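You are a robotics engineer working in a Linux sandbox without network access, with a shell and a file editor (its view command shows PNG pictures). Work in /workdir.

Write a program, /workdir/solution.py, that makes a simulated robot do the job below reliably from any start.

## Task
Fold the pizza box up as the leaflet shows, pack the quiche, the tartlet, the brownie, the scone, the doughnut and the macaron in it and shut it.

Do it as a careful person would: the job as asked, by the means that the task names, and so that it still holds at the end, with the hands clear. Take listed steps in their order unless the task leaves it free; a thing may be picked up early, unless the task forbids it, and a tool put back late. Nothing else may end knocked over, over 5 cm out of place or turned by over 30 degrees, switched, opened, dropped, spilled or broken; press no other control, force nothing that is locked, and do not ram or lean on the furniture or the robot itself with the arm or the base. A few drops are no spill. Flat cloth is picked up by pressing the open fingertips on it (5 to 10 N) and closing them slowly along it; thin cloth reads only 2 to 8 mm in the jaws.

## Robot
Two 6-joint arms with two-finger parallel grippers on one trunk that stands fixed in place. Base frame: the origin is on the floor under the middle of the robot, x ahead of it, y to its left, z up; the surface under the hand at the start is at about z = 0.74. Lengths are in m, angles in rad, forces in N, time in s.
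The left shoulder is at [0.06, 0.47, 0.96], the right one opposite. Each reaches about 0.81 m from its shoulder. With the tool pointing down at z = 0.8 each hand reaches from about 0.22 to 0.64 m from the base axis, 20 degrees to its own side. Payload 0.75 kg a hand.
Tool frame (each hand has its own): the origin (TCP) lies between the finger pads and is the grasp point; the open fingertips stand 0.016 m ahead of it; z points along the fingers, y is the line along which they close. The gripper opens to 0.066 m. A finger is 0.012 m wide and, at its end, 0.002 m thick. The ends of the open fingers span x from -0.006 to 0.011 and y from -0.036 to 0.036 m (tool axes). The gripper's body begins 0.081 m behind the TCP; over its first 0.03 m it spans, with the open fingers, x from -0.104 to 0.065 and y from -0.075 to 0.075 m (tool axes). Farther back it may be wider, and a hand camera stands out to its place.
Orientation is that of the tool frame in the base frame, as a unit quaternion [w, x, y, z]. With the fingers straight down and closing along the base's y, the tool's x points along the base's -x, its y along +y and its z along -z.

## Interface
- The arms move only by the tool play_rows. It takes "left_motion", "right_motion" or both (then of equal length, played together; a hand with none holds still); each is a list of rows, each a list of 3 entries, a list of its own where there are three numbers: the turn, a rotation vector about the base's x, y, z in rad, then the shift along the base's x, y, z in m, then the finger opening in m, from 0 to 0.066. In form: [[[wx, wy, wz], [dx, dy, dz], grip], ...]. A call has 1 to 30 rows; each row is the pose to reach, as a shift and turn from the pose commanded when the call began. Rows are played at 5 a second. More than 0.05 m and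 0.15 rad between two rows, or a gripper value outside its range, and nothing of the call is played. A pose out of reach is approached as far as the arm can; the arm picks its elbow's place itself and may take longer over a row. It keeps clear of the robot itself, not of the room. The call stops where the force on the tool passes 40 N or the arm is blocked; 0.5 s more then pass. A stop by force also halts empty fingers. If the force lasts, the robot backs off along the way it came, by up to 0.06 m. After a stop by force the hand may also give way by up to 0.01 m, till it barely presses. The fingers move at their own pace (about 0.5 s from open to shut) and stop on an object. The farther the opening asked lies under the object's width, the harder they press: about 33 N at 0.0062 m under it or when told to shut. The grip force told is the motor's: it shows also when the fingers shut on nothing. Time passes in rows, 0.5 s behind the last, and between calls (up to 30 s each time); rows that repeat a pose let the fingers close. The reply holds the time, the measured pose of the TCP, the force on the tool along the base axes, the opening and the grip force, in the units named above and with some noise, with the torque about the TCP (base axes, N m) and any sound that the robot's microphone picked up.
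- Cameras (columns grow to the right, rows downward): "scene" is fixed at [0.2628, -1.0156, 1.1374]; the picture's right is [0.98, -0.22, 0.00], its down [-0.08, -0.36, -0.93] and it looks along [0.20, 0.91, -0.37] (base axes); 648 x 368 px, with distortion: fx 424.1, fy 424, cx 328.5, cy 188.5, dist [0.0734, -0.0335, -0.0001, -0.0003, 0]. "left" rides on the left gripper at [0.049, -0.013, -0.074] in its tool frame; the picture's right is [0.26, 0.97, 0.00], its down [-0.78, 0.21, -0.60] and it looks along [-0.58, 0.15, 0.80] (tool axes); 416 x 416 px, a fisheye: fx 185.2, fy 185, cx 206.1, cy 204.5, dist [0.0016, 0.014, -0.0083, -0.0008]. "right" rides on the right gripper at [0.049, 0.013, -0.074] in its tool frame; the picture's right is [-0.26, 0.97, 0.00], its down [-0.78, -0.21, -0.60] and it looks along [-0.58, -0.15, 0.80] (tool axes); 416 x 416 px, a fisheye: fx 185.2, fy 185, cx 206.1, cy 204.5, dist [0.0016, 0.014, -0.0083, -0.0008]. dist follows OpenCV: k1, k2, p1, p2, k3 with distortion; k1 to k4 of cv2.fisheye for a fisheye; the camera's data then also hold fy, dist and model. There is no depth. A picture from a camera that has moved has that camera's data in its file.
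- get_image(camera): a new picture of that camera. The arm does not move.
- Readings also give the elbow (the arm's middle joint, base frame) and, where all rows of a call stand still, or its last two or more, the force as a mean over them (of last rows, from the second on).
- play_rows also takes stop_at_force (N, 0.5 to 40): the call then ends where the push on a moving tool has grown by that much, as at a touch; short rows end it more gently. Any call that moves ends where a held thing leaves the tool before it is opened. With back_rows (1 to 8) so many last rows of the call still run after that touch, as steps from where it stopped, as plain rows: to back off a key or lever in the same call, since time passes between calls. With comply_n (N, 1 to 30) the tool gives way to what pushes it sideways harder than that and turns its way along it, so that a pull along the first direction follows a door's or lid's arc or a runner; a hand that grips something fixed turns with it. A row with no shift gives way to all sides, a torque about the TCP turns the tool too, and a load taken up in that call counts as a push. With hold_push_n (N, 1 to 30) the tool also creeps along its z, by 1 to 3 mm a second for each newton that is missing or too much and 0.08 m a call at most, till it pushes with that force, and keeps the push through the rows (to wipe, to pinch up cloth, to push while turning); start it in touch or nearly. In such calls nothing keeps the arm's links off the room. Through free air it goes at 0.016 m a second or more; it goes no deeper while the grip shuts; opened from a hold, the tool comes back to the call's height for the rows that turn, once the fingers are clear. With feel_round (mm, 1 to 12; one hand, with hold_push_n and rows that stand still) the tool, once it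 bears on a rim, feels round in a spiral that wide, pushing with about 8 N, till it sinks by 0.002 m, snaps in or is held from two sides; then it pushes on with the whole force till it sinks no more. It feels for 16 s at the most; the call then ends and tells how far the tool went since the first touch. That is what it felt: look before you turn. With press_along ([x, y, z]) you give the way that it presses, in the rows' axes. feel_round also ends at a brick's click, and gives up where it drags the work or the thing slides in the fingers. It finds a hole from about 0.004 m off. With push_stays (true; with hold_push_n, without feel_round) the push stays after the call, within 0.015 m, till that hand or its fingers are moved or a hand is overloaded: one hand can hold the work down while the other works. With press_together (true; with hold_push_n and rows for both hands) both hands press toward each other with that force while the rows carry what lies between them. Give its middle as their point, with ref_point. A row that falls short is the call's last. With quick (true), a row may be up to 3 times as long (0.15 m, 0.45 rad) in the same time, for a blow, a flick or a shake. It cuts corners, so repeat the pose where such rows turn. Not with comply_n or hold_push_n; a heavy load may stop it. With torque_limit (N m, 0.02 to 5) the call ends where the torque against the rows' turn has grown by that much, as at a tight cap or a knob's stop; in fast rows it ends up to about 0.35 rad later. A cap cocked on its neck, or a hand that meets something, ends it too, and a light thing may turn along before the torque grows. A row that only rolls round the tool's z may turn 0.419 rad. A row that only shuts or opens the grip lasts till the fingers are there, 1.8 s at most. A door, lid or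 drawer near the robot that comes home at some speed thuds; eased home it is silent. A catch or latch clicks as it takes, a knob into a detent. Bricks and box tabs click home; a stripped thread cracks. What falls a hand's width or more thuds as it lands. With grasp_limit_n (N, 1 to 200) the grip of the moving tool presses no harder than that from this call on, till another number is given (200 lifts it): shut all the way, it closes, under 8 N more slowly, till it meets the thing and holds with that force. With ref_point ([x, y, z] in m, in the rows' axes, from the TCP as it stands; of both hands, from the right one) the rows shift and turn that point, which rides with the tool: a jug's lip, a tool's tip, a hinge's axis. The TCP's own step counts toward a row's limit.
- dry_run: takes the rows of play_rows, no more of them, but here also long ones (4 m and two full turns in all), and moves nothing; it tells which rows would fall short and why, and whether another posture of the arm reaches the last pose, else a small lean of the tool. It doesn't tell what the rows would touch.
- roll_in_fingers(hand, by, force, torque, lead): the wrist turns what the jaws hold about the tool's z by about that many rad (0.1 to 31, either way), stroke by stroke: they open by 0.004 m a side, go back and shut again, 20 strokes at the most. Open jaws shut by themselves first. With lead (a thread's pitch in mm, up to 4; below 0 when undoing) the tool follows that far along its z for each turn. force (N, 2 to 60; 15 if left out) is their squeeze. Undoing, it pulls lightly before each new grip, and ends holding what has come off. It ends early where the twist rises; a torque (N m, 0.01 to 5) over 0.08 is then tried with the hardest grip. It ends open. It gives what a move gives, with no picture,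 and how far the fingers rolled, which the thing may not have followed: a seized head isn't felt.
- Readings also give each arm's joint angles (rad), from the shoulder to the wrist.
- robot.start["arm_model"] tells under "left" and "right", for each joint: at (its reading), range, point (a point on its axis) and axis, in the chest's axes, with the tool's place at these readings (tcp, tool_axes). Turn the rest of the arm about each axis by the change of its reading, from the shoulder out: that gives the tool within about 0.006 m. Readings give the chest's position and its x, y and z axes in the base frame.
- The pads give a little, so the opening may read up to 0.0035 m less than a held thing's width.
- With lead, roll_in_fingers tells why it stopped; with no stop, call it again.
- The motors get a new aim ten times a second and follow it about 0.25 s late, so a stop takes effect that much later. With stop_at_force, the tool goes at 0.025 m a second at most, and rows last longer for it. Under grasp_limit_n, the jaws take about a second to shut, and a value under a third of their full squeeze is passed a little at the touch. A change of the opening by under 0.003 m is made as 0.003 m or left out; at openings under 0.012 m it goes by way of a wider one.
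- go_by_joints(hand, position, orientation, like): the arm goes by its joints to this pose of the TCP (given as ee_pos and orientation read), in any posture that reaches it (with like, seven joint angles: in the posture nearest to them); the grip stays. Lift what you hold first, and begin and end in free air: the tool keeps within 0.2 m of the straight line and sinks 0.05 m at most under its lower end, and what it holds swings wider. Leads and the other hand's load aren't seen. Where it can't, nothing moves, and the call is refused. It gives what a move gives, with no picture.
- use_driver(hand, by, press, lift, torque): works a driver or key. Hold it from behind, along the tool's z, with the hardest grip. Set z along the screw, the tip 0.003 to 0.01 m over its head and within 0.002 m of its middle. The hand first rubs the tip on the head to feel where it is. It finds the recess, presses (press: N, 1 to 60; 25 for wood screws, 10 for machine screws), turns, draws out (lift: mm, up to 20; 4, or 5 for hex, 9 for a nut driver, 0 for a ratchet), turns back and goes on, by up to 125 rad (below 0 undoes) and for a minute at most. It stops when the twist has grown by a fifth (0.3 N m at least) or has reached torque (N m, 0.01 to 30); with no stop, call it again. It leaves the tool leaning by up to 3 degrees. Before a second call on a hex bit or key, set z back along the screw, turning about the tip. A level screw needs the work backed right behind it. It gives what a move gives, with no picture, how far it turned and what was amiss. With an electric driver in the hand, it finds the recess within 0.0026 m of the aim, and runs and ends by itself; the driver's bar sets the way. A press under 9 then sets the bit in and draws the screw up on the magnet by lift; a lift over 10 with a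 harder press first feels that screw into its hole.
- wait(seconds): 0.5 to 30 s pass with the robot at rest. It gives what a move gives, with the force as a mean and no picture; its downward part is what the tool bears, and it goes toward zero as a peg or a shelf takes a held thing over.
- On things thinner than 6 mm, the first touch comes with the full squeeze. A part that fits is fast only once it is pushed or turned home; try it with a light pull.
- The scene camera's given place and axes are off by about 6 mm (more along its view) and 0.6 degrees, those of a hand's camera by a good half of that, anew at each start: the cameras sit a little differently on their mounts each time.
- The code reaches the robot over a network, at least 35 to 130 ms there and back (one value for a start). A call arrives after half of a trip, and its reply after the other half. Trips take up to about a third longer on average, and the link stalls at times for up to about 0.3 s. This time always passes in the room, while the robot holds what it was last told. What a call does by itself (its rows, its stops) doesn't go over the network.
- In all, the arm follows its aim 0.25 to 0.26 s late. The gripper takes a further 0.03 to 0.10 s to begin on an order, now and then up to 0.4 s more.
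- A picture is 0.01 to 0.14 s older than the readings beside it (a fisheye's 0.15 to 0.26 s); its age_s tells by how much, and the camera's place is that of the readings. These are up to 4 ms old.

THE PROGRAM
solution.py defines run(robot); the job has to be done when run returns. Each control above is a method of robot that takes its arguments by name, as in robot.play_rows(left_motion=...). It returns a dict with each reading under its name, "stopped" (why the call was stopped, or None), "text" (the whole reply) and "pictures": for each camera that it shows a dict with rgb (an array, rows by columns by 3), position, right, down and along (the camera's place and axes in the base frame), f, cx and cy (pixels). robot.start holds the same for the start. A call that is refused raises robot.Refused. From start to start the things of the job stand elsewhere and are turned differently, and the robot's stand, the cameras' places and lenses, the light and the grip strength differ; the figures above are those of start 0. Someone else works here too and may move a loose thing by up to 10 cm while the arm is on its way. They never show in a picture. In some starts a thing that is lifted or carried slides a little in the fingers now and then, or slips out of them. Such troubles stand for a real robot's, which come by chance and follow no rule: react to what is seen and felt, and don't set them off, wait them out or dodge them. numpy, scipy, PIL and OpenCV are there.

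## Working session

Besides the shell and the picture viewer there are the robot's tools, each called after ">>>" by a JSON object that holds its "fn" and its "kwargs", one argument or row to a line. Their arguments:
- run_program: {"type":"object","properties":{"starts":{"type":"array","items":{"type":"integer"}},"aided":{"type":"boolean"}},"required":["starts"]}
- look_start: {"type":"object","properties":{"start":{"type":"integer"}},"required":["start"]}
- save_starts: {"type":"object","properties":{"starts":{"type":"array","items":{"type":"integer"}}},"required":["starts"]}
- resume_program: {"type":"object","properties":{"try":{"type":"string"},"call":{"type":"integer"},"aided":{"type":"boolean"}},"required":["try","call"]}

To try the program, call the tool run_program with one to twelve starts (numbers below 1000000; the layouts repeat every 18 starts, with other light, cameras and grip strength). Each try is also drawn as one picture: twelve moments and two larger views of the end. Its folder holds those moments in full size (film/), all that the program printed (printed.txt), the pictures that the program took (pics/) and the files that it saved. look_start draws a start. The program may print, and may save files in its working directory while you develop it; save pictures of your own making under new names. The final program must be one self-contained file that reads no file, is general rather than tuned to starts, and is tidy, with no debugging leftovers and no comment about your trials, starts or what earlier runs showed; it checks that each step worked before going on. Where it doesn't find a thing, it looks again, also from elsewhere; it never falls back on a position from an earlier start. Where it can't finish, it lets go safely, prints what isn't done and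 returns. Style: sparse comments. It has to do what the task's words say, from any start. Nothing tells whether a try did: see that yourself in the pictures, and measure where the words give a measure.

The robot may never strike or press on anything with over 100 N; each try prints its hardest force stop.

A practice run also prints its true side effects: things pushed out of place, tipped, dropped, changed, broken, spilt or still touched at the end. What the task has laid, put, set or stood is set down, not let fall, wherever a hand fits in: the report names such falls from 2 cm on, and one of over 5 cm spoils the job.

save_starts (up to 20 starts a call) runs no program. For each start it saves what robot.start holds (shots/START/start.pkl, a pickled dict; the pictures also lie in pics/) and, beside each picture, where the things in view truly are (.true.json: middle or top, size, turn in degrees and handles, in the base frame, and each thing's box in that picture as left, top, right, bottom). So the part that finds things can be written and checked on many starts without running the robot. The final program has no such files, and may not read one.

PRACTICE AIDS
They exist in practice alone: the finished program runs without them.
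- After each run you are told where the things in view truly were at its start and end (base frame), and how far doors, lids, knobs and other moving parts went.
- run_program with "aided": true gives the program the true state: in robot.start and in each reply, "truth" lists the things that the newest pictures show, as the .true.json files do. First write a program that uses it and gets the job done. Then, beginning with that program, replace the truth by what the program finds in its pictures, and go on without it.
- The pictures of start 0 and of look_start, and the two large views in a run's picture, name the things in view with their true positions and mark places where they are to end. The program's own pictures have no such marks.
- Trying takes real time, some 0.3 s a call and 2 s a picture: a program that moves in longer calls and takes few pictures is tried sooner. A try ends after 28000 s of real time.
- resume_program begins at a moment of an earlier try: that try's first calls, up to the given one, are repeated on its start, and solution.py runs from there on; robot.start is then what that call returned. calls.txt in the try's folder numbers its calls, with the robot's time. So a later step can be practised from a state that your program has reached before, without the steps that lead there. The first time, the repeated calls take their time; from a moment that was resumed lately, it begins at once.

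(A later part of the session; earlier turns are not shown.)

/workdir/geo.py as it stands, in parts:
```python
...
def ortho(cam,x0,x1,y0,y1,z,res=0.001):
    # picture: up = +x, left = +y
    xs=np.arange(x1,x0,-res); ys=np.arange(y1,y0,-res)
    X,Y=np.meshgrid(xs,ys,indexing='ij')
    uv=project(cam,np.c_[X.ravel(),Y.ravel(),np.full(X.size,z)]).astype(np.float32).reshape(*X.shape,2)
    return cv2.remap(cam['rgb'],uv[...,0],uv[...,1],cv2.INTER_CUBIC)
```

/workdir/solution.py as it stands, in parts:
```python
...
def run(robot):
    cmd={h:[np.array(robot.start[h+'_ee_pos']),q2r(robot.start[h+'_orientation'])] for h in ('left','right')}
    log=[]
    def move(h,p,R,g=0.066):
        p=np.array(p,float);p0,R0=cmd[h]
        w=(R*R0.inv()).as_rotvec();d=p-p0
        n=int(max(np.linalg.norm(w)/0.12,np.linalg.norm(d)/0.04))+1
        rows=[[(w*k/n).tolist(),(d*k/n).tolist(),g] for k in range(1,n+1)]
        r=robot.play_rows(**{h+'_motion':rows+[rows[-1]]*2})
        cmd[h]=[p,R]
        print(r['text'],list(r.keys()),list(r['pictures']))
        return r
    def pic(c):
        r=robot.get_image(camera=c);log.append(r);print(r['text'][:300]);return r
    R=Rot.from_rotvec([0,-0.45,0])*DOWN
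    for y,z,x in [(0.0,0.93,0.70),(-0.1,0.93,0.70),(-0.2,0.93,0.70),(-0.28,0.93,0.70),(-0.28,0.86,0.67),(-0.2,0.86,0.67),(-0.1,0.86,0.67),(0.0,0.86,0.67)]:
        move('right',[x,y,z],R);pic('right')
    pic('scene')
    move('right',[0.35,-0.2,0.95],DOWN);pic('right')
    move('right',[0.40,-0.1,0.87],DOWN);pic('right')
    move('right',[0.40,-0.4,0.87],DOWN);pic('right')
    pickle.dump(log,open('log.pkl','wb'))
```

>>> {"fn": "run_program", "kwargs": {
  "starts": [0],
  "aided": true
}}

```text
start 0: the program ran to its end; ended at 20 s after 23 calls; force stops 0; side effects: none; picture: runs/002_start0/film.png
truly, at the start (base frame, m): pizza box middle [0.435, -0.171, 0.741], turned 179.0 degrees; quiche middle [0.557, 0.168, 0.759], turned -24.0 degrees; pizza box inside top [0.435, -0.173, 0.743], turned 179.0 degrees; tartlet middle [0.632, 0.135, 0.759], turned -24.0 degrees; brownie middle [0.59, 0.243, 0.76], turned -24.0 degrees; scone middle [0.665, 0.21, 0.763], turned -24.0 degrees; doughnut middle [0.622, 0.318, 0.761], turned -24.0 degrees; macaron middle [0.697, 0.286, 0.761], turned -24.0 degrees; pizza box right front ear middle [0.316, -0.042, 0.741], turned to -0.0 degrees (shut 90.0, open 0.0); pizza box right side middle [0.313, -0.169, 0.741], turned to 0.0 degrees (shut 90.0, open 0.0); pizza box front wall middle [0.437, -0.045, 0.741], turned to -0.0 degrees (shut 90.0, open 0.0); pizza box wall top middle [0.438, -0.016, 0.741], turned to -0.0 degrees (shut 90.0, open 0.0); pizza box inner wall middle [0.438, 0.012, 0.741], turned to 0.0 degrees (shut 90.0, open 0.0); pastry board middle [0.627, 0.227, 0.745], turned -24.0 degrees; pizza box right back ear middle [0.311, -0.295, 0.741], turned to 0.0 degrees (shut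 90.0, open 0.0); pizza box left front ear middle [0.559, -0.046, 0.741], turned to -0.0 degrees (shut 90.0, open 0.0)
truly, at the end (base frame, m): pizza box middle [0.435, -0.171, 0.741], turned 179.0 degrees; quiche middle [0.557, 0.168, 0.759], turned -24.0 degrees; pizza box inside top [0.435, -0.173, 0.743], turned 179.0 degrees; tartlet middle [0.632, 0.135, 0.759], turned -24.0 degrees; brownie middle [0.59, 0.243, 0.76], turned -24.0 degrees; scone middle [0.665, 0.21, 0.763], turned -24.0 degrees; doughnut middle [0.622, 0.318, 0.761], turned -24.0 degrees; macaron middle [0.697, 0.286, 0.761], turned -24.0 degrees; pizza box right lid wing middle [0.318, -0.421, 0.741], turned to 0.0 degrees (shut 90.0, open 0.0); pizza box right back ear middle [0.311, -0.295, 0.741], turned to 0.0 degrees (shut 90.0, open 0.0); pastry board middle [0.627, 0.227, 0.745], turned -24.0 degrees; pizza box inner wall middle [0.438, 0.012, 0.741], turned to 0.0 degrees (shut 90.0, open 0.0); pizza box right side middle [0.313, -0.169, 0.741], turned to 0.0 degrees (shut 90.0, open 0.0); pizza box lid middle [0.43, -0.42, 0.741], turned to 0.0 degrees (shut 90.0, open 0.0); pizza box back wall middle [0.432, -0.298, 0.741], turned to -0.0 degrees (shut 90.0, open 0.0); pizza box wall top middle [0.438, -0.016, 0.741], turned to -0.0 degrees (shut 90.0, open 0.0)
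truly, parts that move: pizza box right front ear turns from 90 (shut) to 0 (open) degrees: -0 at the start, -0 to -0 on the way, -0 at the end; pizza box right side turns from 90 (shut) to 0 (open) degrees: 0 at the start, 0 to 0 on the way, 0 at the end; pizza box front wall turns from 90 (shut) to 0 (open) degrees: -0 at the start, -0 to -0 on the way, -0 at the end; pizza box wall top turns from 90 (shut) to 0 (open) degrees: -0 at the start, -0 to -0 on the way, -0 at the end; pizza box inner wall turns from 90 (shut) to 0 (open) degrees: 0 at the start, 0 to 0 on the way, 0 at the end; pizza box right back ear turns from 90 (shut) to 0 (open) degrees: 0 at the start, 0 to 0 on the way, 0 at the end; pizza box left front ear turns from 90 (shut) to 0 (open) degrees: -0 at the start, -0 to -0 on the way, -0 at the end; pizza box left side turns from 90 (shut) to 0 (open) degrees: 0 at the start, 0 to 0 on the way, 0 at the end
, 0.0, 1.445, 0.586]
left_elbow: [0.161, 0.4028, 1.2409]
right_ee_pos: [0.1409, -0.1339, 0.9258]
right_orientation: [-0.137, 0.0, 0.99, -0.005]
right_wrist_force: [-1.4, -2.0, -0.5]
right_mean force: [-1.05, -2.08, -0.1]
right_ft_torque: [-0.06, -0.03, 0.04]
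right_grip_width: 0.066
right_finger_force: 0.0
right_joint angles: [1.19, 0.122, 0.0, 1.908, 0.267, 1.239, 1.086]
right_elbow: [0.095, -0.3811, 1.2509]
right joints allow a turn about the tool's z of: [1.92, -4.014]
chest position: [-0.0, -0.0, 0.9601]
chest axes: [[1.0, 0.0, 0.0], [0.0, 1.0, 0.0], [0.0, 0.0, 1.0]] ['stopped', 'text', 'clock', 'left_ee_pos', 'left_orientation', 'left_wrist_force', 'left_mean force', 'left_ft_torque', 'left_grip_width', 'left_finger_force', 'left_joint angles', 'left_elbow', 'right_ee_pos', 'right_orientation', 'right_wrist_force', 'right_mean force', 'right_ft_torque', 'right_grip_width', 'right_finger_force', 'right_joint angles', 'right_elbow', "right joints allow a turn about the tool's z of", 'chest position', 'chest axes', 'truth', 'pictures'] []
taken
clock: 20.3
left_ee_pos: [0.4032, 0.2404, 0.9956]
left_orientation: [-0.01, 0.001, 1.0, 0.007]
left_wrist_force: [-0.8, -0.4, 0.2]
left_ft_torque: [0.01, -0.03, 0.01]
left_grip_width: 0.066
left_finger_force: 0.2
left_joint angles: [0.59, 0.213, 0.0, 1.51, 0.0, 1.445, 0.586]
left_elbow: [0.1609, 0.402, 1.241]
right_ee_pos: [0.1448, -0.3969, 0.9306]
right_orientation: [-0.136, 0.0, 0.991, 0.005]
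right_wrist_force: [1.1, 1.3, -0.1]
right_ft_torque: [-0.01, -0.03, -0.05]
right_grip_width: 0.066
right_finger_force: 0.1
right_joint angles: [0.473, -0.597, 0.0, 2.574, 0.134, 1.407, 0.433]
right_elbow: [-0.0461, -0.524, 1.242]
right hand out of reach, approached as far as the arm can: row 8 (row 8: the arm would meet the robot's body; short by 0.03 m and 0.0 rad)
right joints allow a turn about the tool's z of: [0.0, -2.094]
chest position: [-0.0, -0.0, 0.9601]
chest axes: [[1.0, 0.0, 0.0], [0.0, 1.0, 0.0], [0.0, 0.0, 1.0]] ['stopped', 'text', 'clock', 'left_ee_pos', 'left_orientation', 'left_wrist_force', 'left_ft_torque', 'left_grip_width', 'left_finger_force', 'left_joint angles', 'left_elbow', 'right_ee_pos', 'right_orientation', 'right_wrist_force', 'right_ft_torque', 'right_grip_width', 'right_finger_force', 'right_joint angles', 'right_elbow', 'right hand out of reach, approached as far as the arm can', "right joints allow a turn about the tool's z of", 'chest position', 'chest axes', 'truth', 'pictures'] []
taken
```

```bash
cd /workdir; ls -R runs | head -60; cat runs/002_start0/calls.txt | cut -c1-200; grep -E "right_ee_pos|right_ori|reach|clock" runs/002_start0/printed.txt | cut -c1-200
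```

```text
runs:
002_start0

runs/002_start0:
calls.txt
film
film.png
log.pkl
pics
printed.txt
solution.py

runs/002_start0/film:
00_0s.png
01_0s.png
02_5s.png
03_5s.png
04_12s.png
05_12s.png
06_13s.png
07_13s.png
08_20s.png
09_20s.png
10_20s.png
11_20s.png

runs/002_start0/pics:
000_left.json
000_left.png
000_right.json
000_right.png
000_scene.json
000_scene.png
002_right.json
002_right.png
004_right.json
004_right.png
007_right.json
007_right.png
009_right.json
009_right.png
011_right.json
011_right.png
013_right.json
013_right.png
016_right.json
016_right.png
018_right.json
018_right.png
019_scene.json
019_scene.png
021_right.json
021_right.png
023_right.json
023_right.png
026_right.json
026_right.png
1 1.8 s play_rows
2 1.8 s get_image
3 3.6 s play_rows
4 3.7 s get_image
5 5.2 s play_rows
6 5.3 s get_image
7 6.9 s play_rows
8 6.9 s get_image
9 8.3 s play_rows
10 8.3 s get_image
11 9.9 s play_rows
12 10.0 s get_image
13 11.6 s play_rows
14 11.6 s get_image
15 13.2 s play_rows
16 13.2 s get_image
17 13.3 s get_image
18 16.2 s play_rows
19 16.3 s get_image
20 18.1 s play_rows
21 18.1 s get_image
22 20.3 s play_rows
23 20.4 s get_image
clock: 1.8
right_ee_pos: [0.4431, -0.03, 0.978]
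right_orientation: [0.078, -0.002, 0.997, -0.007]
right hand out of reach, approached as far as the arm can: row 5 (row 5: the arm is stretched; short by 0.029 m and 0.035 rad)
chest axes: [[1.0, 0.0, 0.0], [0.0, 1.0, 0.0], [0.0, 0.0, 1.0]] ['stopped', 'text', 'clock', 'left_ee_pos', 'left_orientation', 'left_wrist_force', 'left_ft_torque', 'left_grip_width', 'left_finger_fo
clock: 3.6
right_ee_pos: [0.4448, -0.129, 0.974]
right_orientation: [0.076, -0.001, 0.997, -0.007]
chest axes: [[1.0, 0.0, 0.0], [0.0, 1.0, 0.0], [0.0, 0.0, 1.0]] ['stopped', 'text', 'clock', 'left_ee_pos', 'left_orientation', 'left_wrist_force', 'left_mean force', 'left_ft_torque', 'left_grip_widt
clock: 5.2
right_ee_pos: [0.4443, -0.2277, 0.9784]
right_orientation: [0.076, -0.001, 0.997, -0.004]
chest axes: [[1.0, 0.0, 0.0], [0.0, 1.0, 0.0], [0.0, 0.0, 1.0]] ['stopped', 'text', 'clock', 'left_ee_pos', 'left_orientation', 'left_wrist_force', 'left_mean force', 'left_ft_torque', 'left_grip_widt
clock: 6.9
right_ee_pos: [0.4445, -0.3069, 0.9807]
right_orientation: [0.075, -0.002, 0.997, -0.001]
chest axes: [[1.0, 0.0, 0.0], [0.0, 1.0, 0.0], [0.0, 0.0, 1.0]] ['stopped', 'text', 'clock', 'left_ee_pos', 'left_orientation', 'left_wrist_force', 'left_mean force', 'left_ft_torque', 'left_grip_widt
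clock: 8.3
right_ee_pos: [0.4133, -0.311, 0.9129]
right_orientation: [0.077, -0.001, 0.997, 0.0]
chest axes: [[1.0, 0.0, 0.0], [0.0, 1.0, 0.0], [0.0, 0.0, 1.0]] ['stopped', 'text', 'clock', 'left_ee_pos', 'left_orientation', 'left_wrist_force', 'left_mean force', 'left_ft_torque', 'left_grip_widt
clock: 9.9
right_ee_pos: [0.4118, -0.2334, 0.9142]
right_orientation: [0.079, -0.002, 0.997, -0.001]
chest axes: [[1.0, 0.0, 0.0], [0.0, 1.0, 0.0], [0.0, 0.0, 1.0]] ['stopped', 'text', 'clock', 'left_ee_pos', 'left_orientation', 'left_wrist_force', 'left_mean force', 'left_ft_torque', 'left_grip_widt
clock: 11.6
right_ee_pos: [0.4127, -0.1333, 0.9123]
right_orientation: [0.079, -0.002, 0.997, -0.003]
chest axes: [[1.0, 0.0, 0.0], [0.0, 1.0, 0.0], [0.0, 0.0, 1.0]] ['stopped', 'text', 'clock', 'left_ee_pos', 'left_orientation', 'left_wrist_force', 'left_mean force', 'left_ft_torque', 'left_grip_widt
clock: 13.2
right_ee_pos: [0.4142, -0.0323, 0.9111]
right_orientation: [0.079, -0.003, 0.997, -0.005]
chest axes: [[1.0, 0.0, 0.0], [0.0, 1.0, 0.0], [0.0, 0.0, 1.0]] ['stopped', 'text', 'clock', 'left_ee_pos', 'left_orientation', 'left_wrist_force', 'left_mean force', 'left_ft_torque', 'left_grip_widt
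clock: 16.2
right_ee_pos: [0.0971, -0.2284, 1.0084]
right_orientation: [-0.135, 0.002, 0.991, 0.001]
chest axes: [[1.0, 0.0, 0.0], [0.0, 1.0, 0.0], [0.0, 0.0, 1.0]] ['stopped', 'text', 'clock', 'left_ee_pos', 'left_orientation', 'left_wrist_force', 'left_mean force', 'left_ft_torque', 'left_grip_widt
clock: 18.1
right_ee_pos: [0.1409, -0.1339, 0.9258]
right_orientation: [-0.137, 0.0, 0.99, -0.005]
chest axes: [[1.0, 0.0, 0.0], [0.0, 1.0, 0.0], [0.0, 0.0, 1.0]] ['stopped', 'text', 'clock', 'left_ee_pos', 'left_orientation', 'left_wrist_force', 'left_mean force', 'left_ft_torque', 'left_grip_widt
clock: 20.3
right_ee_pos: [0.1448, -0.3969, 0.9306]
right_orientation: [-0.136, 0.0, 0.991, 0.005]
right hand out of reach, approached as far as the arm can: row 8 (row 8: the arm would meet the robot's body; short by 0.03 m and 0.0 rad)
chest axes: [[1.0, 0.0, 0.0], [0.0, 1.0, 0.0], [0.0, 0.0, 1.0]] ['stopped', 'text', 'clock', 'left_ee_pos', 'left_orientation', 'left_wrist_force', 'left_ft_torque', 'left_grip_width', 'left_finger_fo
```

View /workdir/runs/002_start0/film.png

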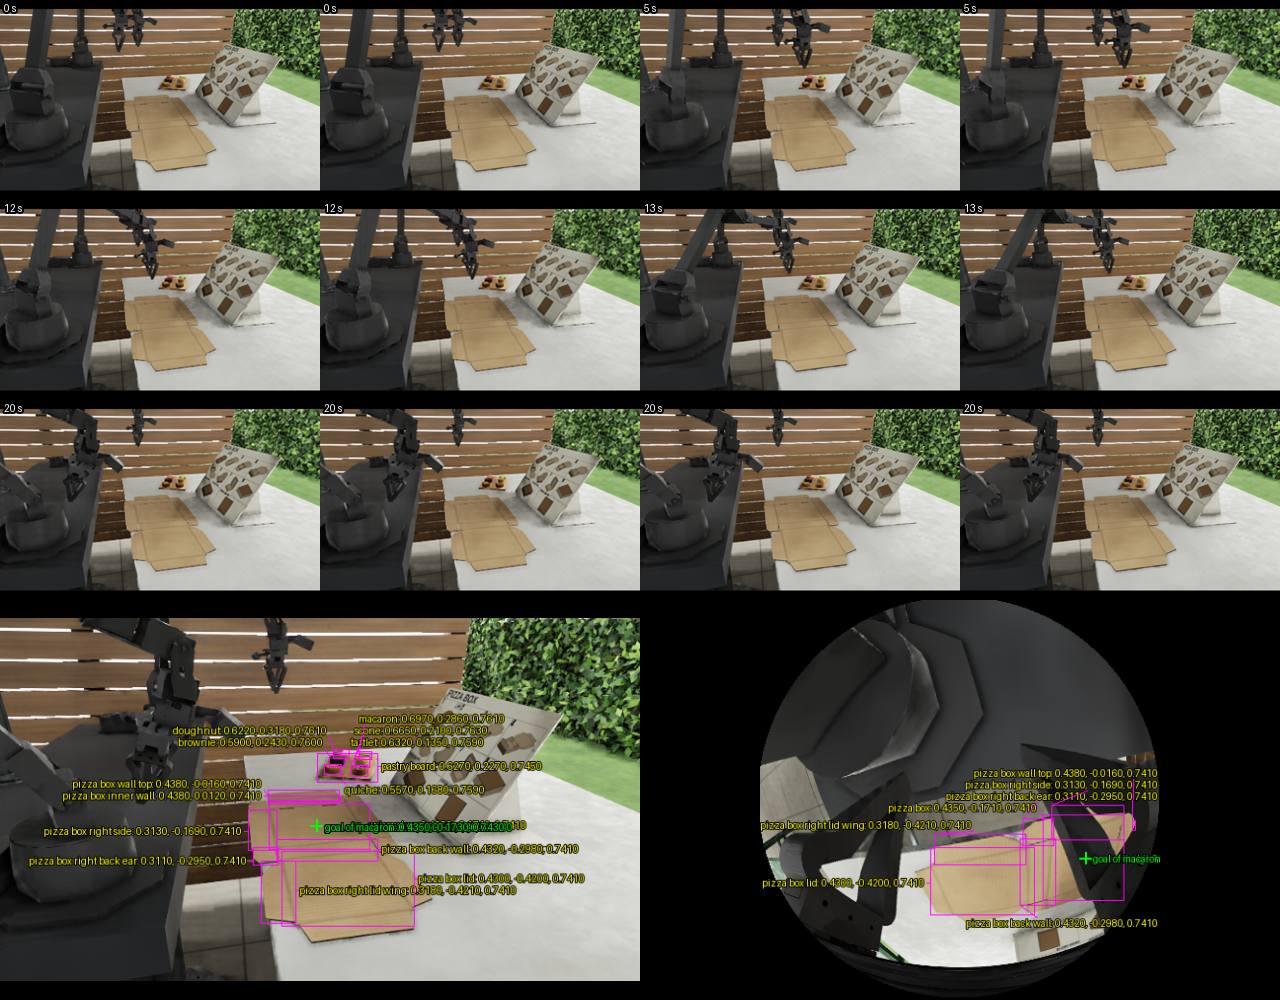

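```bash
cd /workdir; cat > kin.py <<'E'
import numpy as np
from scipy.spatial.transform import Rotation as Rot
DOWN=Rot.from_quat([0,1,0,0])
E
python3 -c "
import pickle,numpy as np,cv2
from geo import *
L=pickle.load(open('runs/002_start0/log.pkl','rb'))
for i,r in enumerate(L): print(i,list(r['pictures']),r['right_ee_pos'])
ims=[cv2.resize(L[i]['pictures']['right']['rgb'][::-1,::-1,::-1][20:220,90:330],None,fx=4,fy=4,interpolation=cv2.INTER_CUBIC) for i in (1,2,5,6)]
cv2.imwrite('v/a.png',np.vstack([np.hstack(ims[:2]),np.hstack(ims[2:])]))
for t in L[-1]['truth']: print(t)
s=pickle.load(open('shots/0/start.pkl','rb'))
for h in ('left','right'):
  P=np.array(s['arm_model'][h]['point']+[s['arm_model'][h]['tcp']]);print(np.linalg.norm(np.diff(P,axis=0),axis=1))
"
```

```text
Traceback (most recent call last):
  File "<string>", line 5, in <module>
    for i,r in enumerate(L): print(i,list(r['pictures']),r['right_ee_pos'])
                                                         ~^^^^^^^^^^^^^^^^
KeyError: 'right_ee_pos'
```

View /workdir/v/a.png

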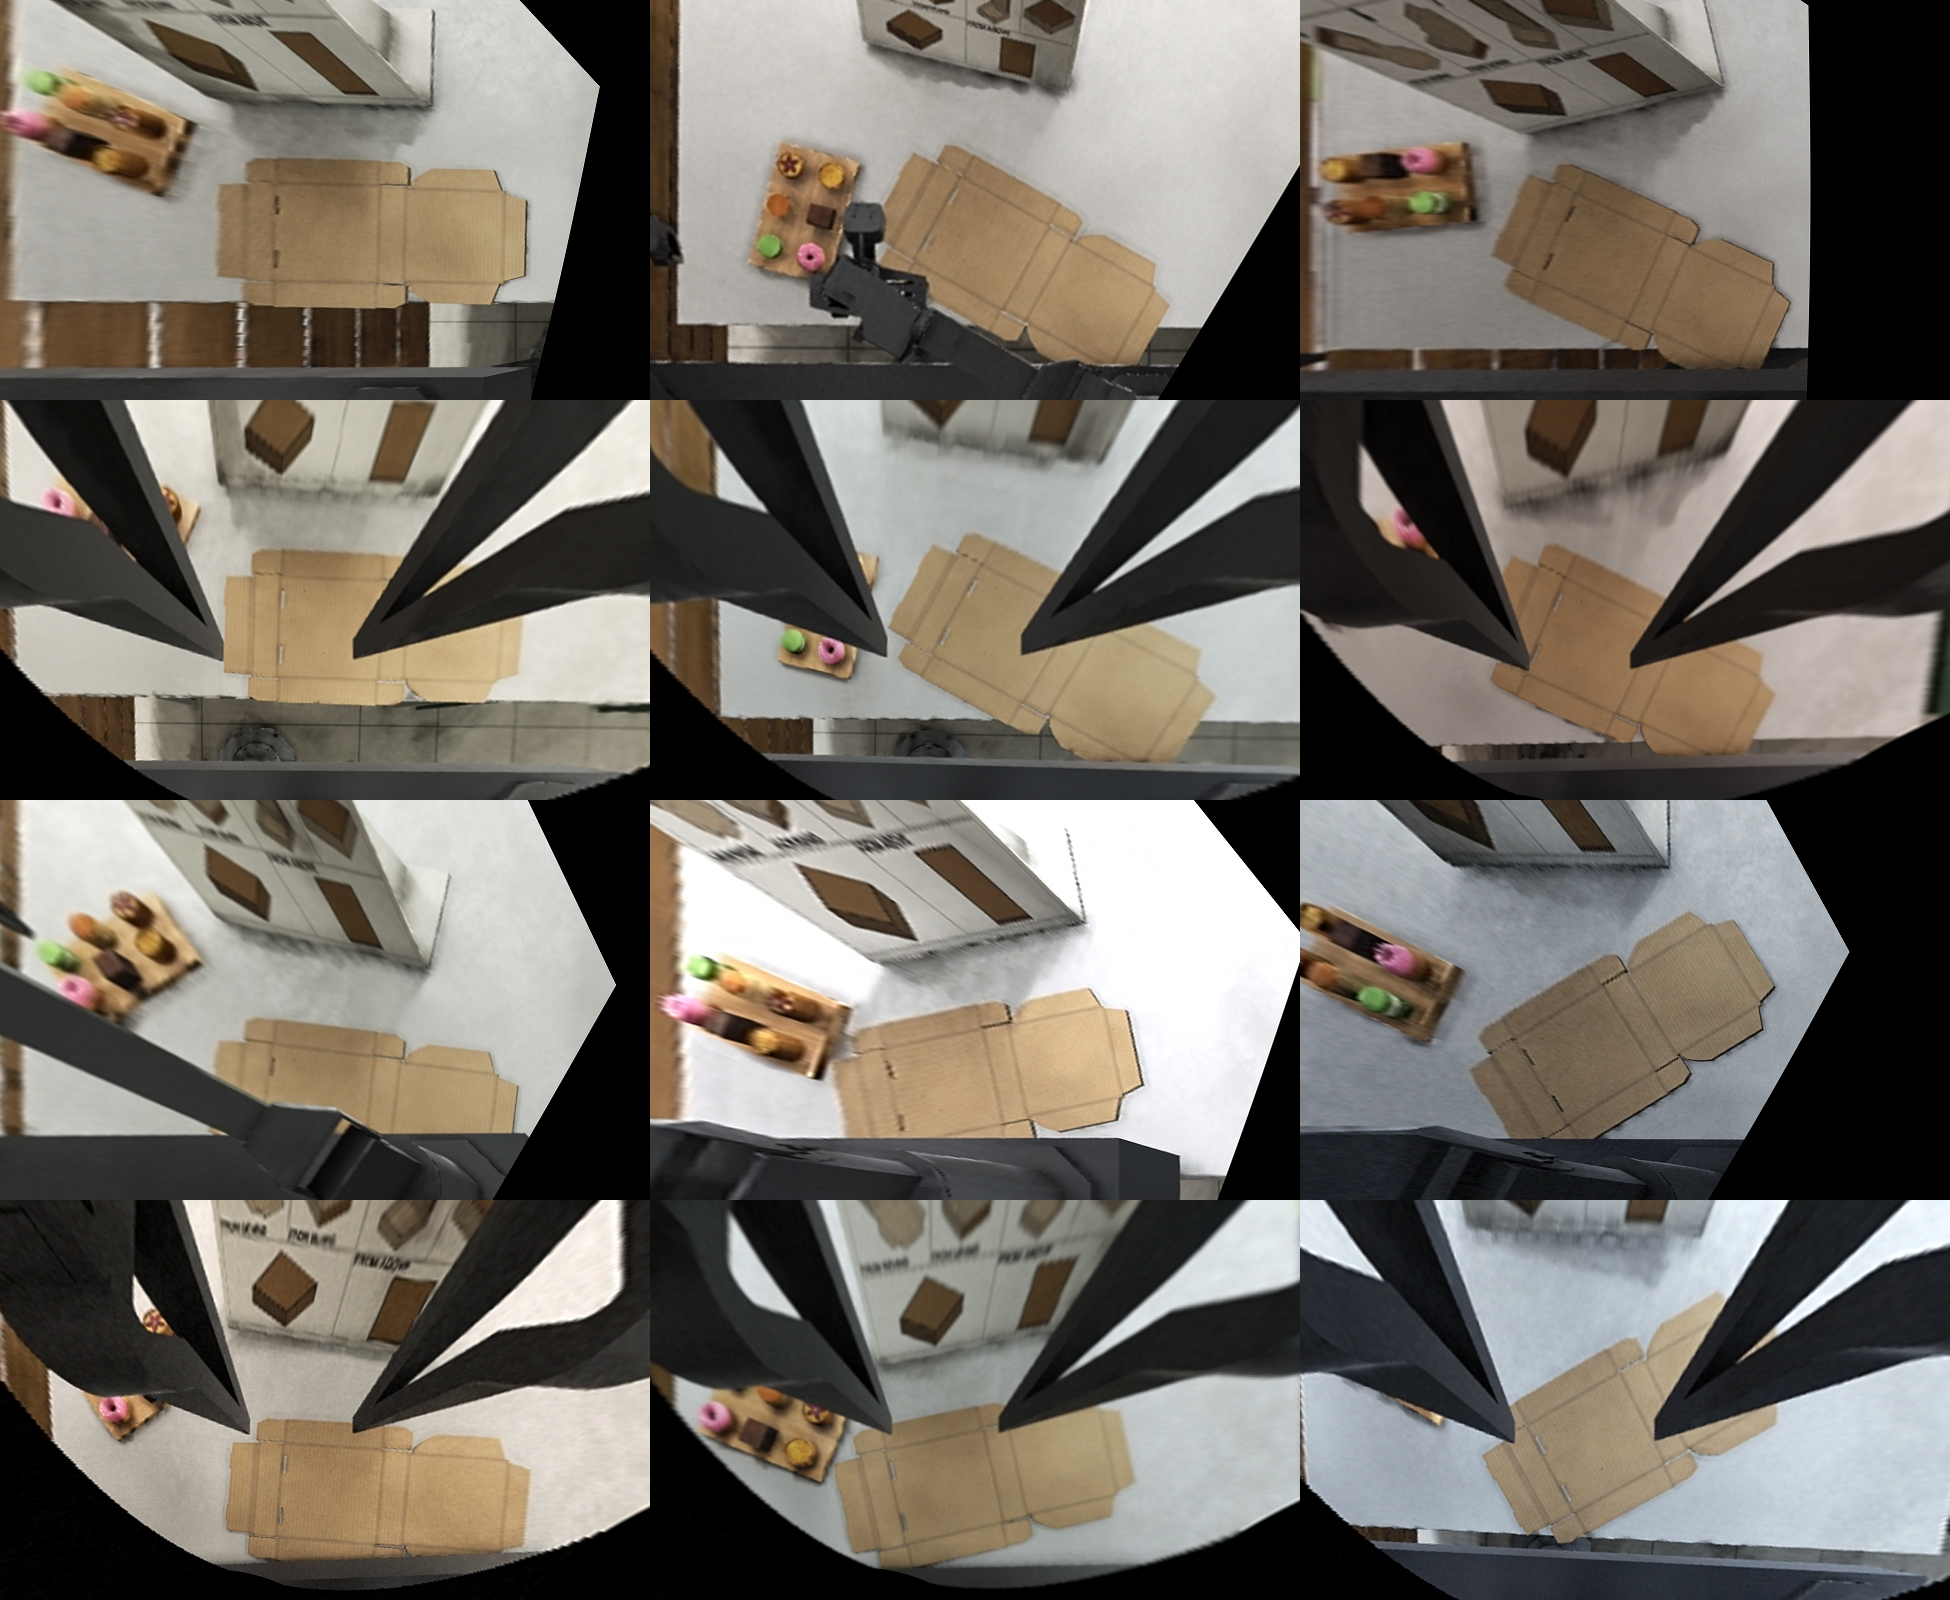

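```bash
cd /workdir; python3 - <<'E'
import re
s=open('solution.py').read()
a=s.index("    R=Rot.from_rotvec([0,-0.45,0])")
s=s[:a]+'''    R=Rot.from_rotvec([0,0,0.45])*Rot.from_rotvec([0,-0.8,0])*DOWN
    move('right',[0.35,-0.2,0.95],DOWN);pic('right')
    for x,y,z in [(0.66,-0.2,0.9),(0.70,-0.25,0.92),(0.70,-0.15,0.92),(0.665,-0.06,0.92),(0.61,0.02,0.92),(0.61,0.02,0.85),(0.665,-0.06,0.85),(0.68,-0.15,0.85),(0.68,-0.25,0.85)]:
        print('wrist',np.linalg.norm(np.array([x,y,z])-0.2*R.apply([0,0,1])-[0.06,-0.47,0.96]))
        move('right',[x,y,z],R);pic('right')
    pic('scene')
    move('right',[0.35,-0.2,0.92],DOWN);pic('right')
    move('right',[0.35,-0.08,0.85],DOWN);pic('right')
    move('right',[0.35,-0.4,0.85],DOWN);pic('right')
    pickle.dump(log,open('log.pkl','wb'))
'''
s=s.replace("print(r['text'],list(r.keys()),list(r['pictures']))","print(p,r[h+'_ee_pos'],[v for k,v in r.items() if 'reach' in k]);log.append(r)").replace(";print(r['text'][:300])","")
open('solution.py','w').write(s)
E
```

```text
(no output)
```

>>> {"fn": "run_program", "kwargs": {
  "starts": [0],
  "aided": true
}}

```text
start 0: the program ran to its end; ended at 25 s after 27 calls; force stops 0; side effects: none; picture: runs/003_start0/film.png
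truly, at the start (base frame, m): pizza box middle [0.435, -0.171, 0.741], turned 179.0 degrees; quiche middle [0.557, 0.168, 0.759], turned -24.0 degrees; pizza box inside top [0.435, -0.173, 0.743], turned 179.0 degrees; tartlet middle [0.632, 0.135, 0.759], turned -24.0 degrees; brownie middle [0.59, 0.243, 0.76], turned -24.0 degrees; scone middle [0.665, 0.21, 0.763], turned -24.0 degrees; doughnut middle [0.622, 0.318, 0.761], turned -24.0 degrees; macaron middle [0.697, 0.286, 0.761], turned -24.0 degrees; pizza box right front ear middle [0.316, -0.042, 0.741], turned to -0.0 degrees (shut 90.0, open 0.0); pizza box right side middle [0.313, -0.169, 0.741], turned to 0.0 degrees (shut 90.0, open 0.0); pizza box front wall middle [0.437, -0.045, 0.741], turned to -0.0 degrees (shut 90.0, open 0.0); pizza box wall top middle [0.438, -0.016, 0.741], turned to -0.0 degrees (shut 90.0, open 0.0); pizza box inner wall middle [0.438, 0.012, 0.741], turned to 0.0 degrees (shut 90.0, open 0.0); pastry board middle [0.627, 0.227, 0.745], turned -24.0 degrees; pizza box right back ear middle [0.311, -0.295, 0.741], turned to 0.0 degrees (shut 90.0, open 0.0); pizza box left front ear middle [0.559, -0.046, 0.741], turned to -0.0 degrees (shut 90.0, open 0.0)
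truly, at the end (base frame, m): pizza box middle [0.435, -0.171, 0.741], turned 179.0 degrees; quiche middle [0.557, 0.168, 0.759], turned -24.0 degrees; pizza box inside top [0.435, -0.173, 0.743], turned 179.0 degrees; tartlet middle [0.632, 0.135, 0.759], turned -24.0 degrees; brownie middle [0.59, 0.243, 0.76], turned -24.0 degrees; scone middle [0.665, 0.21, 0.763], turned -24.0 degrees; doughnut middle [0.622, 0.318, 0.761], turned -24.0 degrees; macaron middle [0.697, 0.286, 0.761], turned -24.0 degrees; pizza box right lid wing middle [0.318, -0.421, 0.741], turned to 0.0 degrees (shut 90.0, open 0.0); pizza box lid middle [0.43, -0.42, 0.741], turned to 0.0 degrees (shut 90.0, open 0.0); pizza box right back ear middle [0.311, -0.295, 0.741], turned to 0.0 degrees (shut 90.0, open 0.0); pizza box back wall middle [0.432, -0.298, 0.741], turned to -0.0 degrees (shut 90.0, open 0.0); pizza box lid flap middle [0.428, -0.537, 0.741], turned to 0.0 degrees (shut 90.0, open 0.0); pizza box left lid wing middle [0.542, -0.425, 0.741], turned to 0.0 degrees (shut 90.0, open 0.0); pizza box left back ear middle [0.554, -0.3, 0.741], turned to 0.0 degrees (shut 90.0, open 0.0); pizza box right side middle [0.313, -0.169, 0.741], turned to 0.0 degrees (shut 90.0, open 0.0)
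truly, parts that move: pizza box right front ear turns from 90 (shut) to 0 (open) degrees: -0 at the start, -0 to -0 on the way, -0 at the end; pizza box right side turns from 90 (shut) to 0 (open) degrees: 0 at the start, 0 to 0 on the way, 0 at the end; pizza box front wall turns from 90 (shut) to 0 (open) degrees: -0 at the start, -0 to -0 on the way, -0 at the end; pizza box wall top turns from 90 (shut) to 0 (open) degrees: -0 at the start, -0 to -0 on the way, -0 at the end; pizza box inner wall turns from 90 (shut) to 0 (open) degrees: 0 at the start, 0 to 0 on the way, 0 at the end; pizza box right back ear turns from 90 (shut) to 0 (open) degrees: 0 at the start, 0 to 0 on the way, 0 at the end; pizza box left front ear turns from 90 (shut) to 0 (open) degrees: -0 at the start, -0 to -0 on the way, -0 at the end; pizza box back wall turns from 90 (shut) to 0 (open) degrees: -0 at the start, -0 to -0 on the way, -0 at the end
[ 0.35 -0.2   0.95] [0.3492, -0.1992, 0.9499] []
wrist 0.5206288782174203
[ 0.66 -0.2   0.9 ] [0.6527, -0.1993, 0.8953] []
wrist 0.543721920285305
[ 0.7  -0.25  0.92] [0.694, -0.2522, 0.9149] []
wrist 0.580648361394138
[ 0.7  -0.15  0.92] [0.6962, -0.1508, 0.9136] []
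wrist 0.5975682306391772
[ 0.665 -0.06   0.92 ] [0.6611, -0.0603, 0.9126] []
wrist 0.6081025335886411
[0.61 0.02 0.92] [0.6052, 0.0199, 0.9122] []
wrist 0.600650400395441
[0.61 0.02 0.85] [0.6069, 0.0184, 0.8321] []
wrist 0.5899830526443248
[ 0.665 -0.06   0.85 ] [0.6611, -0.0639, 0.8268] []
wrist 0.5550786083386937
[ 0.68 -0.15  0.85] [0.6752, -0.1517, 0.8293] []
wrist 0.5163267070801811
[ 0.68 -0.25  0.85] [0.6747, -0.2507, 0.833] []
[ 0.35 -0.2   0.92] [0.3503, -0.201, 0.9187] []
[ 0.35 -0.08  0.85] [0.3478, -0.0852, 0.8511] []
[ 0.35 -0.4   0.85] [0.3475, -0.3979, 0.8546] []
```

```bash
cd /workdir; python3 -c "
import pickle,numpy as np,cv2
from geo import *
L=pickle.load(open('runs/003_start0/log.pkl','rb'))
P=[r['pictures'] for r in L if r['pictures']]
print(len(P))
ims=[cv2.resize(P[i]['right']['rgb'][::-1,::-1,::-1][60:380,50:370],None,fx=2,fy=2,interpolation=cv2.INTER_CUBIC) for i in range(1,10)]
cv2.imwrite('v/a.png',np.vstack([np.hstack(ims[k:k+3]) for k in (0,3,6)]))
T={}
for r in L:
  for t in r['truth']: T[t['name']]=t
for t in T.values():
  if 'pizza' in t['name']: print({k:v for k,v in t.items() if k not in('box','moves','now')})
s=pickle.load(open('shots/0/start.pkl','rb'))
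for h in ('left','right'):
  P=np.array(s['arm_model'][h]['point']+[s['arm_model'][h]['tcp']]);print(np.linalg.norm(np.diff(P,axis=0),axis=1))
"
```

```text
14
{'name': 'pizza box', 'centre': [0.435, -0.171, 0.741], 'size': [0.193, 0.203, 0.003], 'yaw': 179.0, 'tilt': 0, 'foot_top_z': [0.74, 0.743]}
{'name': 'pizza box inside', 'top': [0.435, -0.173, 0.743], 'size': [0.166, 0.166], 'yaw': 179.0}
{'name': 'pizza box right side', 'centre': [0.313, -0.169, 0.741], 'axis': [0.02, 1.0, 0.0], 'pivot': [0.338, -0.17, 0.741], 'shut_open': [90.0, 0.0]}
{'name': 'pizza box right back ear', 'centre': [0.311, -0.295, 0.741], 'handles': [[0.315, -0.317, 0.741]], 'axis': [-1.0, 0.02, 0.0], 'pivot': [0.311, -0.267, 0.741], 'shut_open': [90.0, 0.0]}
{'name': 'pizza box back wall', 'centre': [0.432, -0.298, 0.741], 'axis': [-1.0, 0.02, 0.0], 'pivot': [0.433, -0.273, 0.741], 'shut_open': [90.0, 0.0]}
{'name': 'pizza box right front ear', 'centre': [0.316, -0.042, 0.741], 'handles': [[0.32, -0.019, 0.741]], 'axis': [1.0, -0.02, 0.0], 'pivot': [0.314, -0.071, 0.741], 'shut_open': [90.0, 0.0]}
{'name': 'pizza box front wall', 'centre': [0.437, -0.045, 0.741], 'axis': [1.0, -0.02, 0.0], 'pivot': [0.437, -0.07, 0.741], 'shut_open': [90.0, 0.0]}
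{'name': 'pizza box wall top', 'centre': [0.438, -0.016, 0.741], 'axis': [1.0, -0.02, 0.0], 'pivot': [0.438, -0.02, 0.741], 'shut_open': [90.0, 0.0]}
{'name': 'pizza box left side', 'centre': [0.556, -0.174, 0.741], 'axis': [-0.02, -1.0, 0.0], 'pivot': [0.531, -0.173, 0.741], 'shut_open': [90.0, 0.0]}
{'name': 'pizza box right lid wing', 'centre': [0.318, -0.421, 0.741], 'handles': [[0.304, -0.432, 0.741]], 'axis': [0.02, 1.0, 0.0], 'pivot': [0.338, -0.418, 0.741], 'shut_open': [90.0, 0.0]}
{'name': 'pizza box left back ear', 'centre': [0.554, -0.3, 0.741], 'handles': [[0.543, -0.321, 0.741]], 'axis': [-1.0, 0.02, 0.0], 'pivot': [0.555, -0.272, 0.741], 'shut_open': [90.0, 0.0]}
{'name': 'pizza box left front ear', 'centre': [0.559, -0.046, 0.741], 'handles': [[0.549, -0.023, 0.741]], 'axis': [1.0, -0.02, 0.0], 'pivot': [0.559, -0.076, 0.741], 'shut_open': [90.0, 0.0]}
{'name': 'pizza box left lid wing', 'centre': [0.542, -0.425, 0.741], 'handles': [[0.556, -0.437, 0.741]], 'axis': [-0.02, -1.0, 0.0], 'pivot': [0.522, -0.422, 0.741], 'shut_open': [90.0, 0.0]}
{'name': 'pizza box inner wall', 'centre': [0.438, 0.012, 0.741], 'handles': [[0.439, 0.028, 0.741]], 'axis': [1.0, -0.02, 0.0], 'pivot': [0.438, -0.013, 0.741], 'shut_open': [90.0, 0.0]}
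{'name': 'pizza box lid', 'centre': [0.43, -0.42, 0.741], 'axis': [-1.0, 0.02, 0.0], 'pivot': [0.432, -0.323, 0.741], 'shut_open': [90.0, 0.0]}
{'name': 'pizza box lid flap', 'centre': [0.428, -0.537, 0.741], 'handles': [[0.427, -0.55, 0.741]], 'axis': [-1.0, 0.02, 0.0], 'pivot': [0.428, -0.516, 0.741], 'shut_open': [90.0, 0.0]}
[0.048      0.         0.30589964 0.20006184 0.09992727 0.10472846
 0.09492597]
[0.048      0.         0.30585848 0.19999375 0.09997485 0.10472201
 0.09501963]
```

View /workdir/v/a.png

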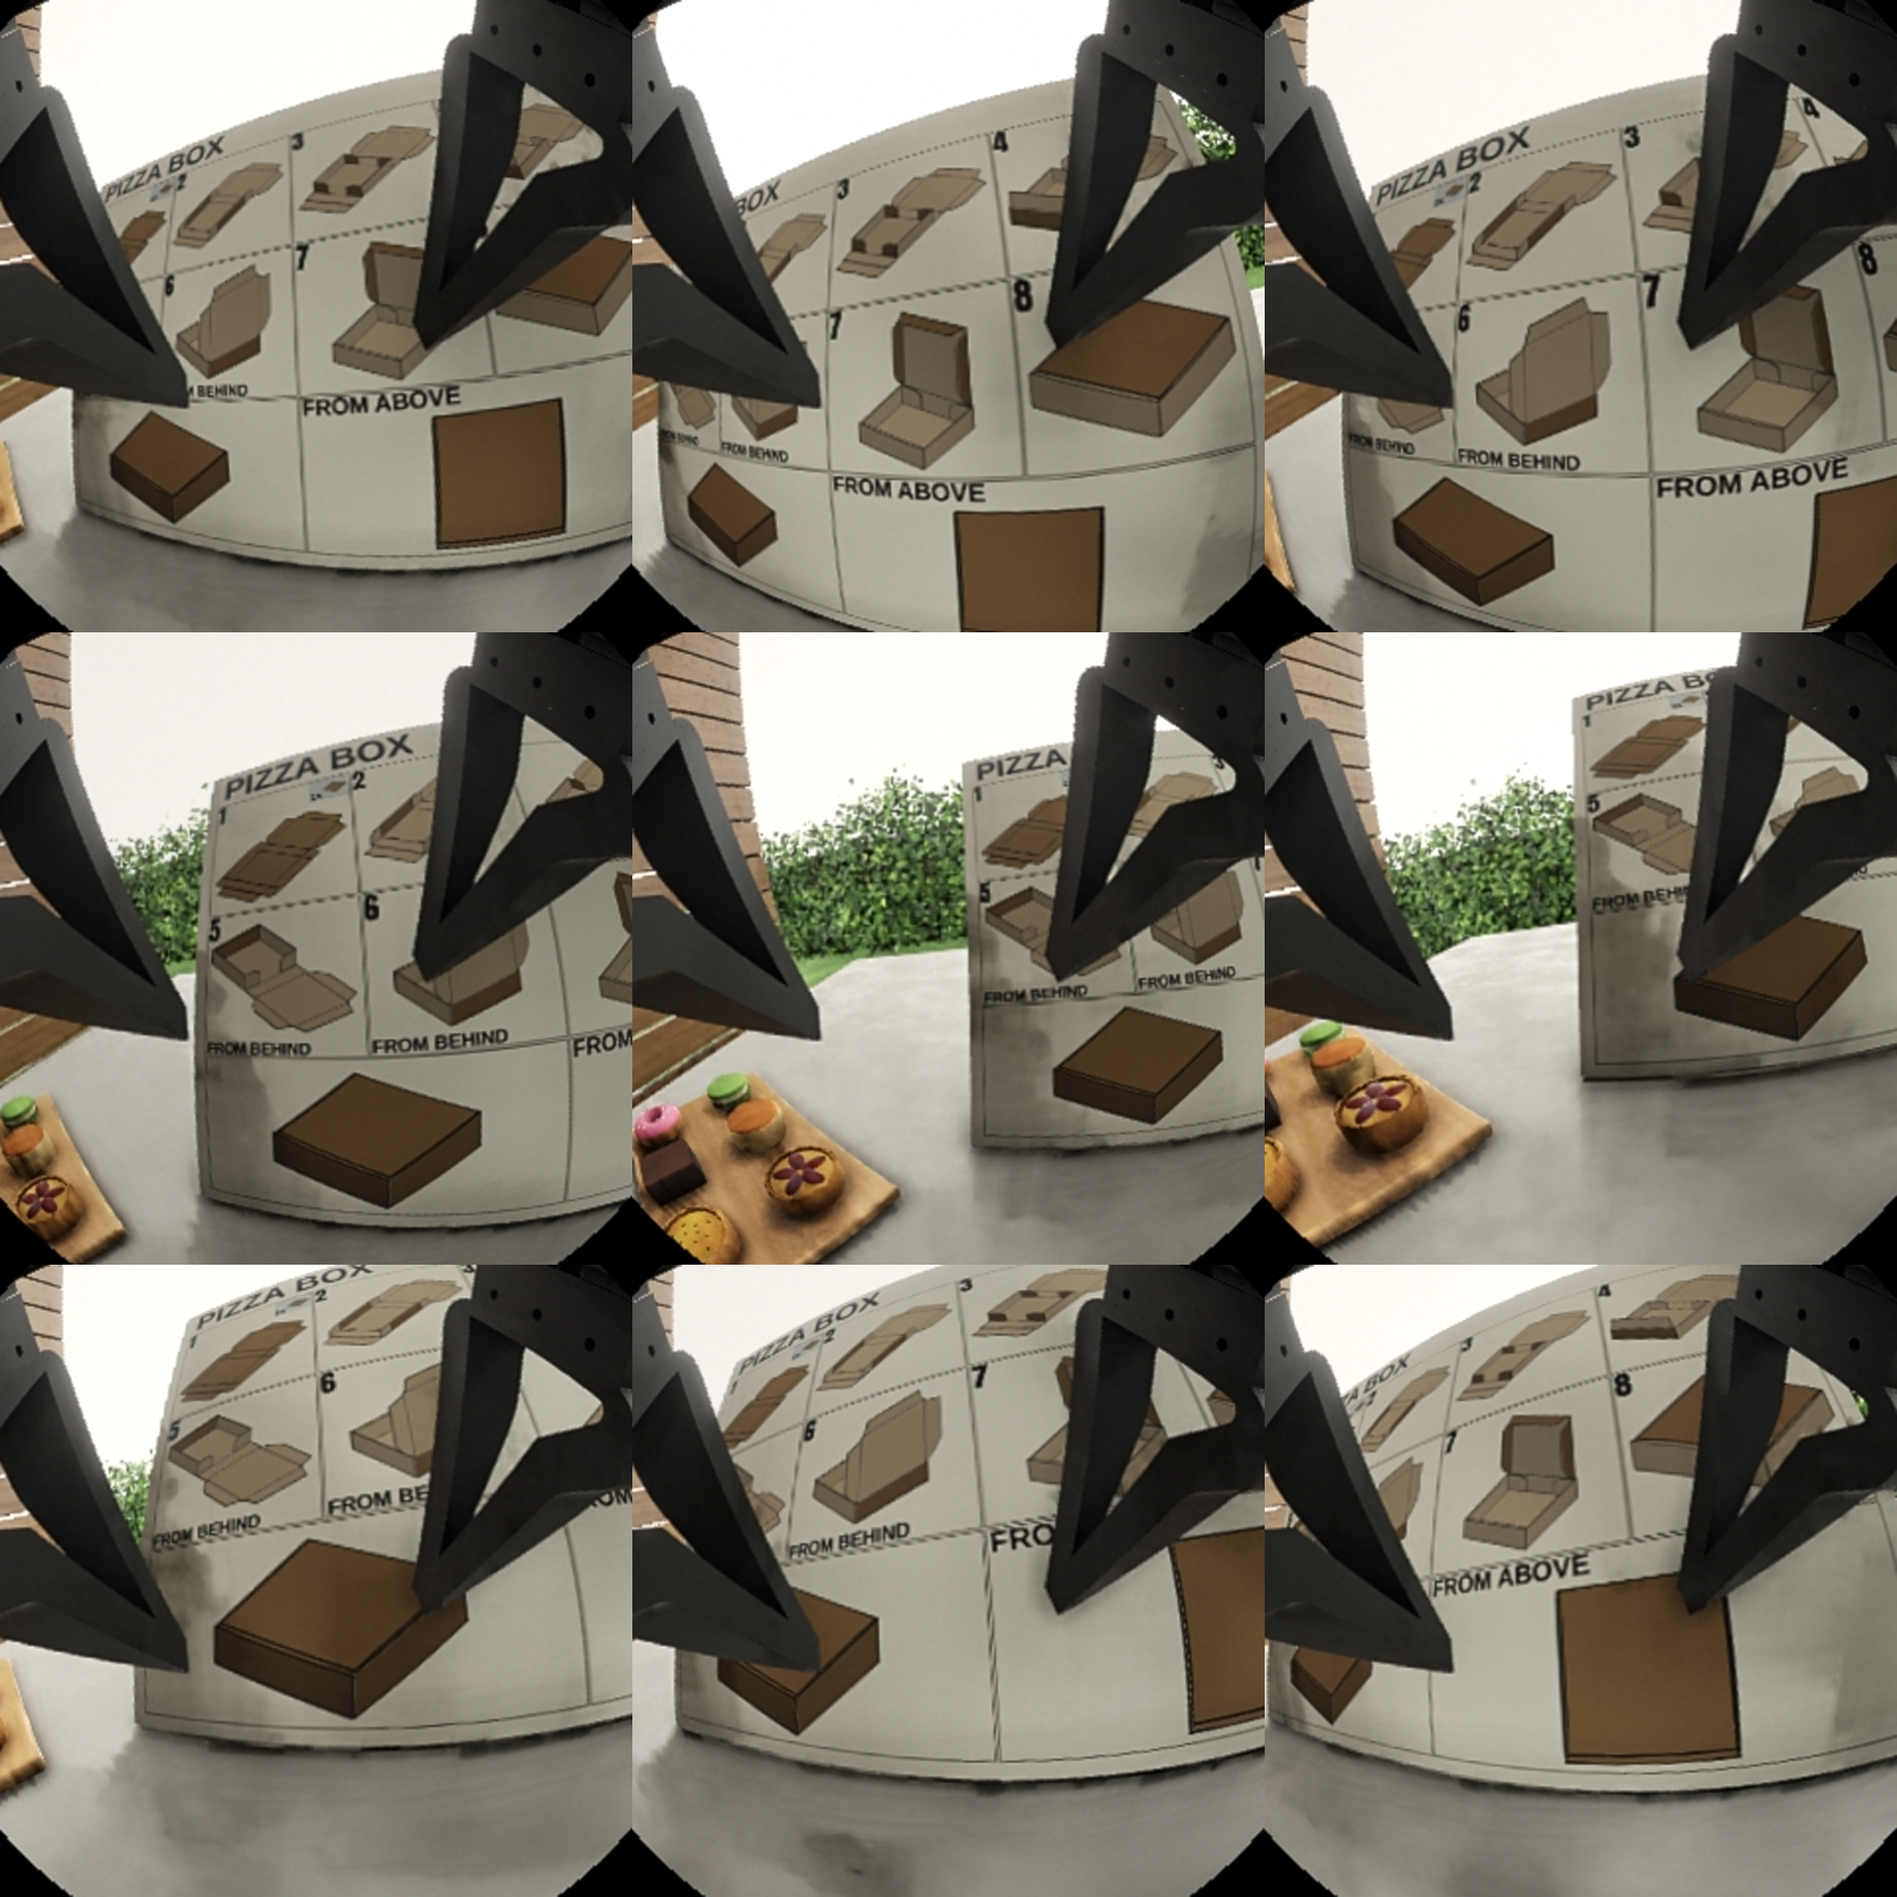

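```bash
cd /workdir; python3 -c "
import pickle,numpy as np,cv2
from geo import *
L=pickle.load(open('runs/003_start0/log.pkl','rb'))
P=[r['pictures'] for r in L if r['pictures']]
ims=[ortho(P[i]['right'],0.26,0.62,-0.62,0.08,0.743,0.0005) for i in (12,13)]
cv2.imwrite('v/a.png',np.vstack(ims)[:,:,::-1])
# leaflet steps 2-5
a=cv2.resize(P[3]['right']['rgb'][::-1,::-1,::-1][120:200,145:225],None,fx=7,fy=7,interpolation=cv2.INTER_CUBIC)
b=cv2.resize(P[2]['right']['rgb'][::-1,::-1,::-1][130:210,150:230],None,fx=7,fy=7,interpolation=cv2.INTER_CUBIC)
c=cv2.resize(P[4]['right']['rgb'][::-1,::-1,::-1][195:275,152:232],None,fx=7,fy=7,interpolation=cv2.INTER_CUBIC)
cv2.imwrite('v/b.png',np.hstack([a,b,c]))
"
```

```text
(no output)
```

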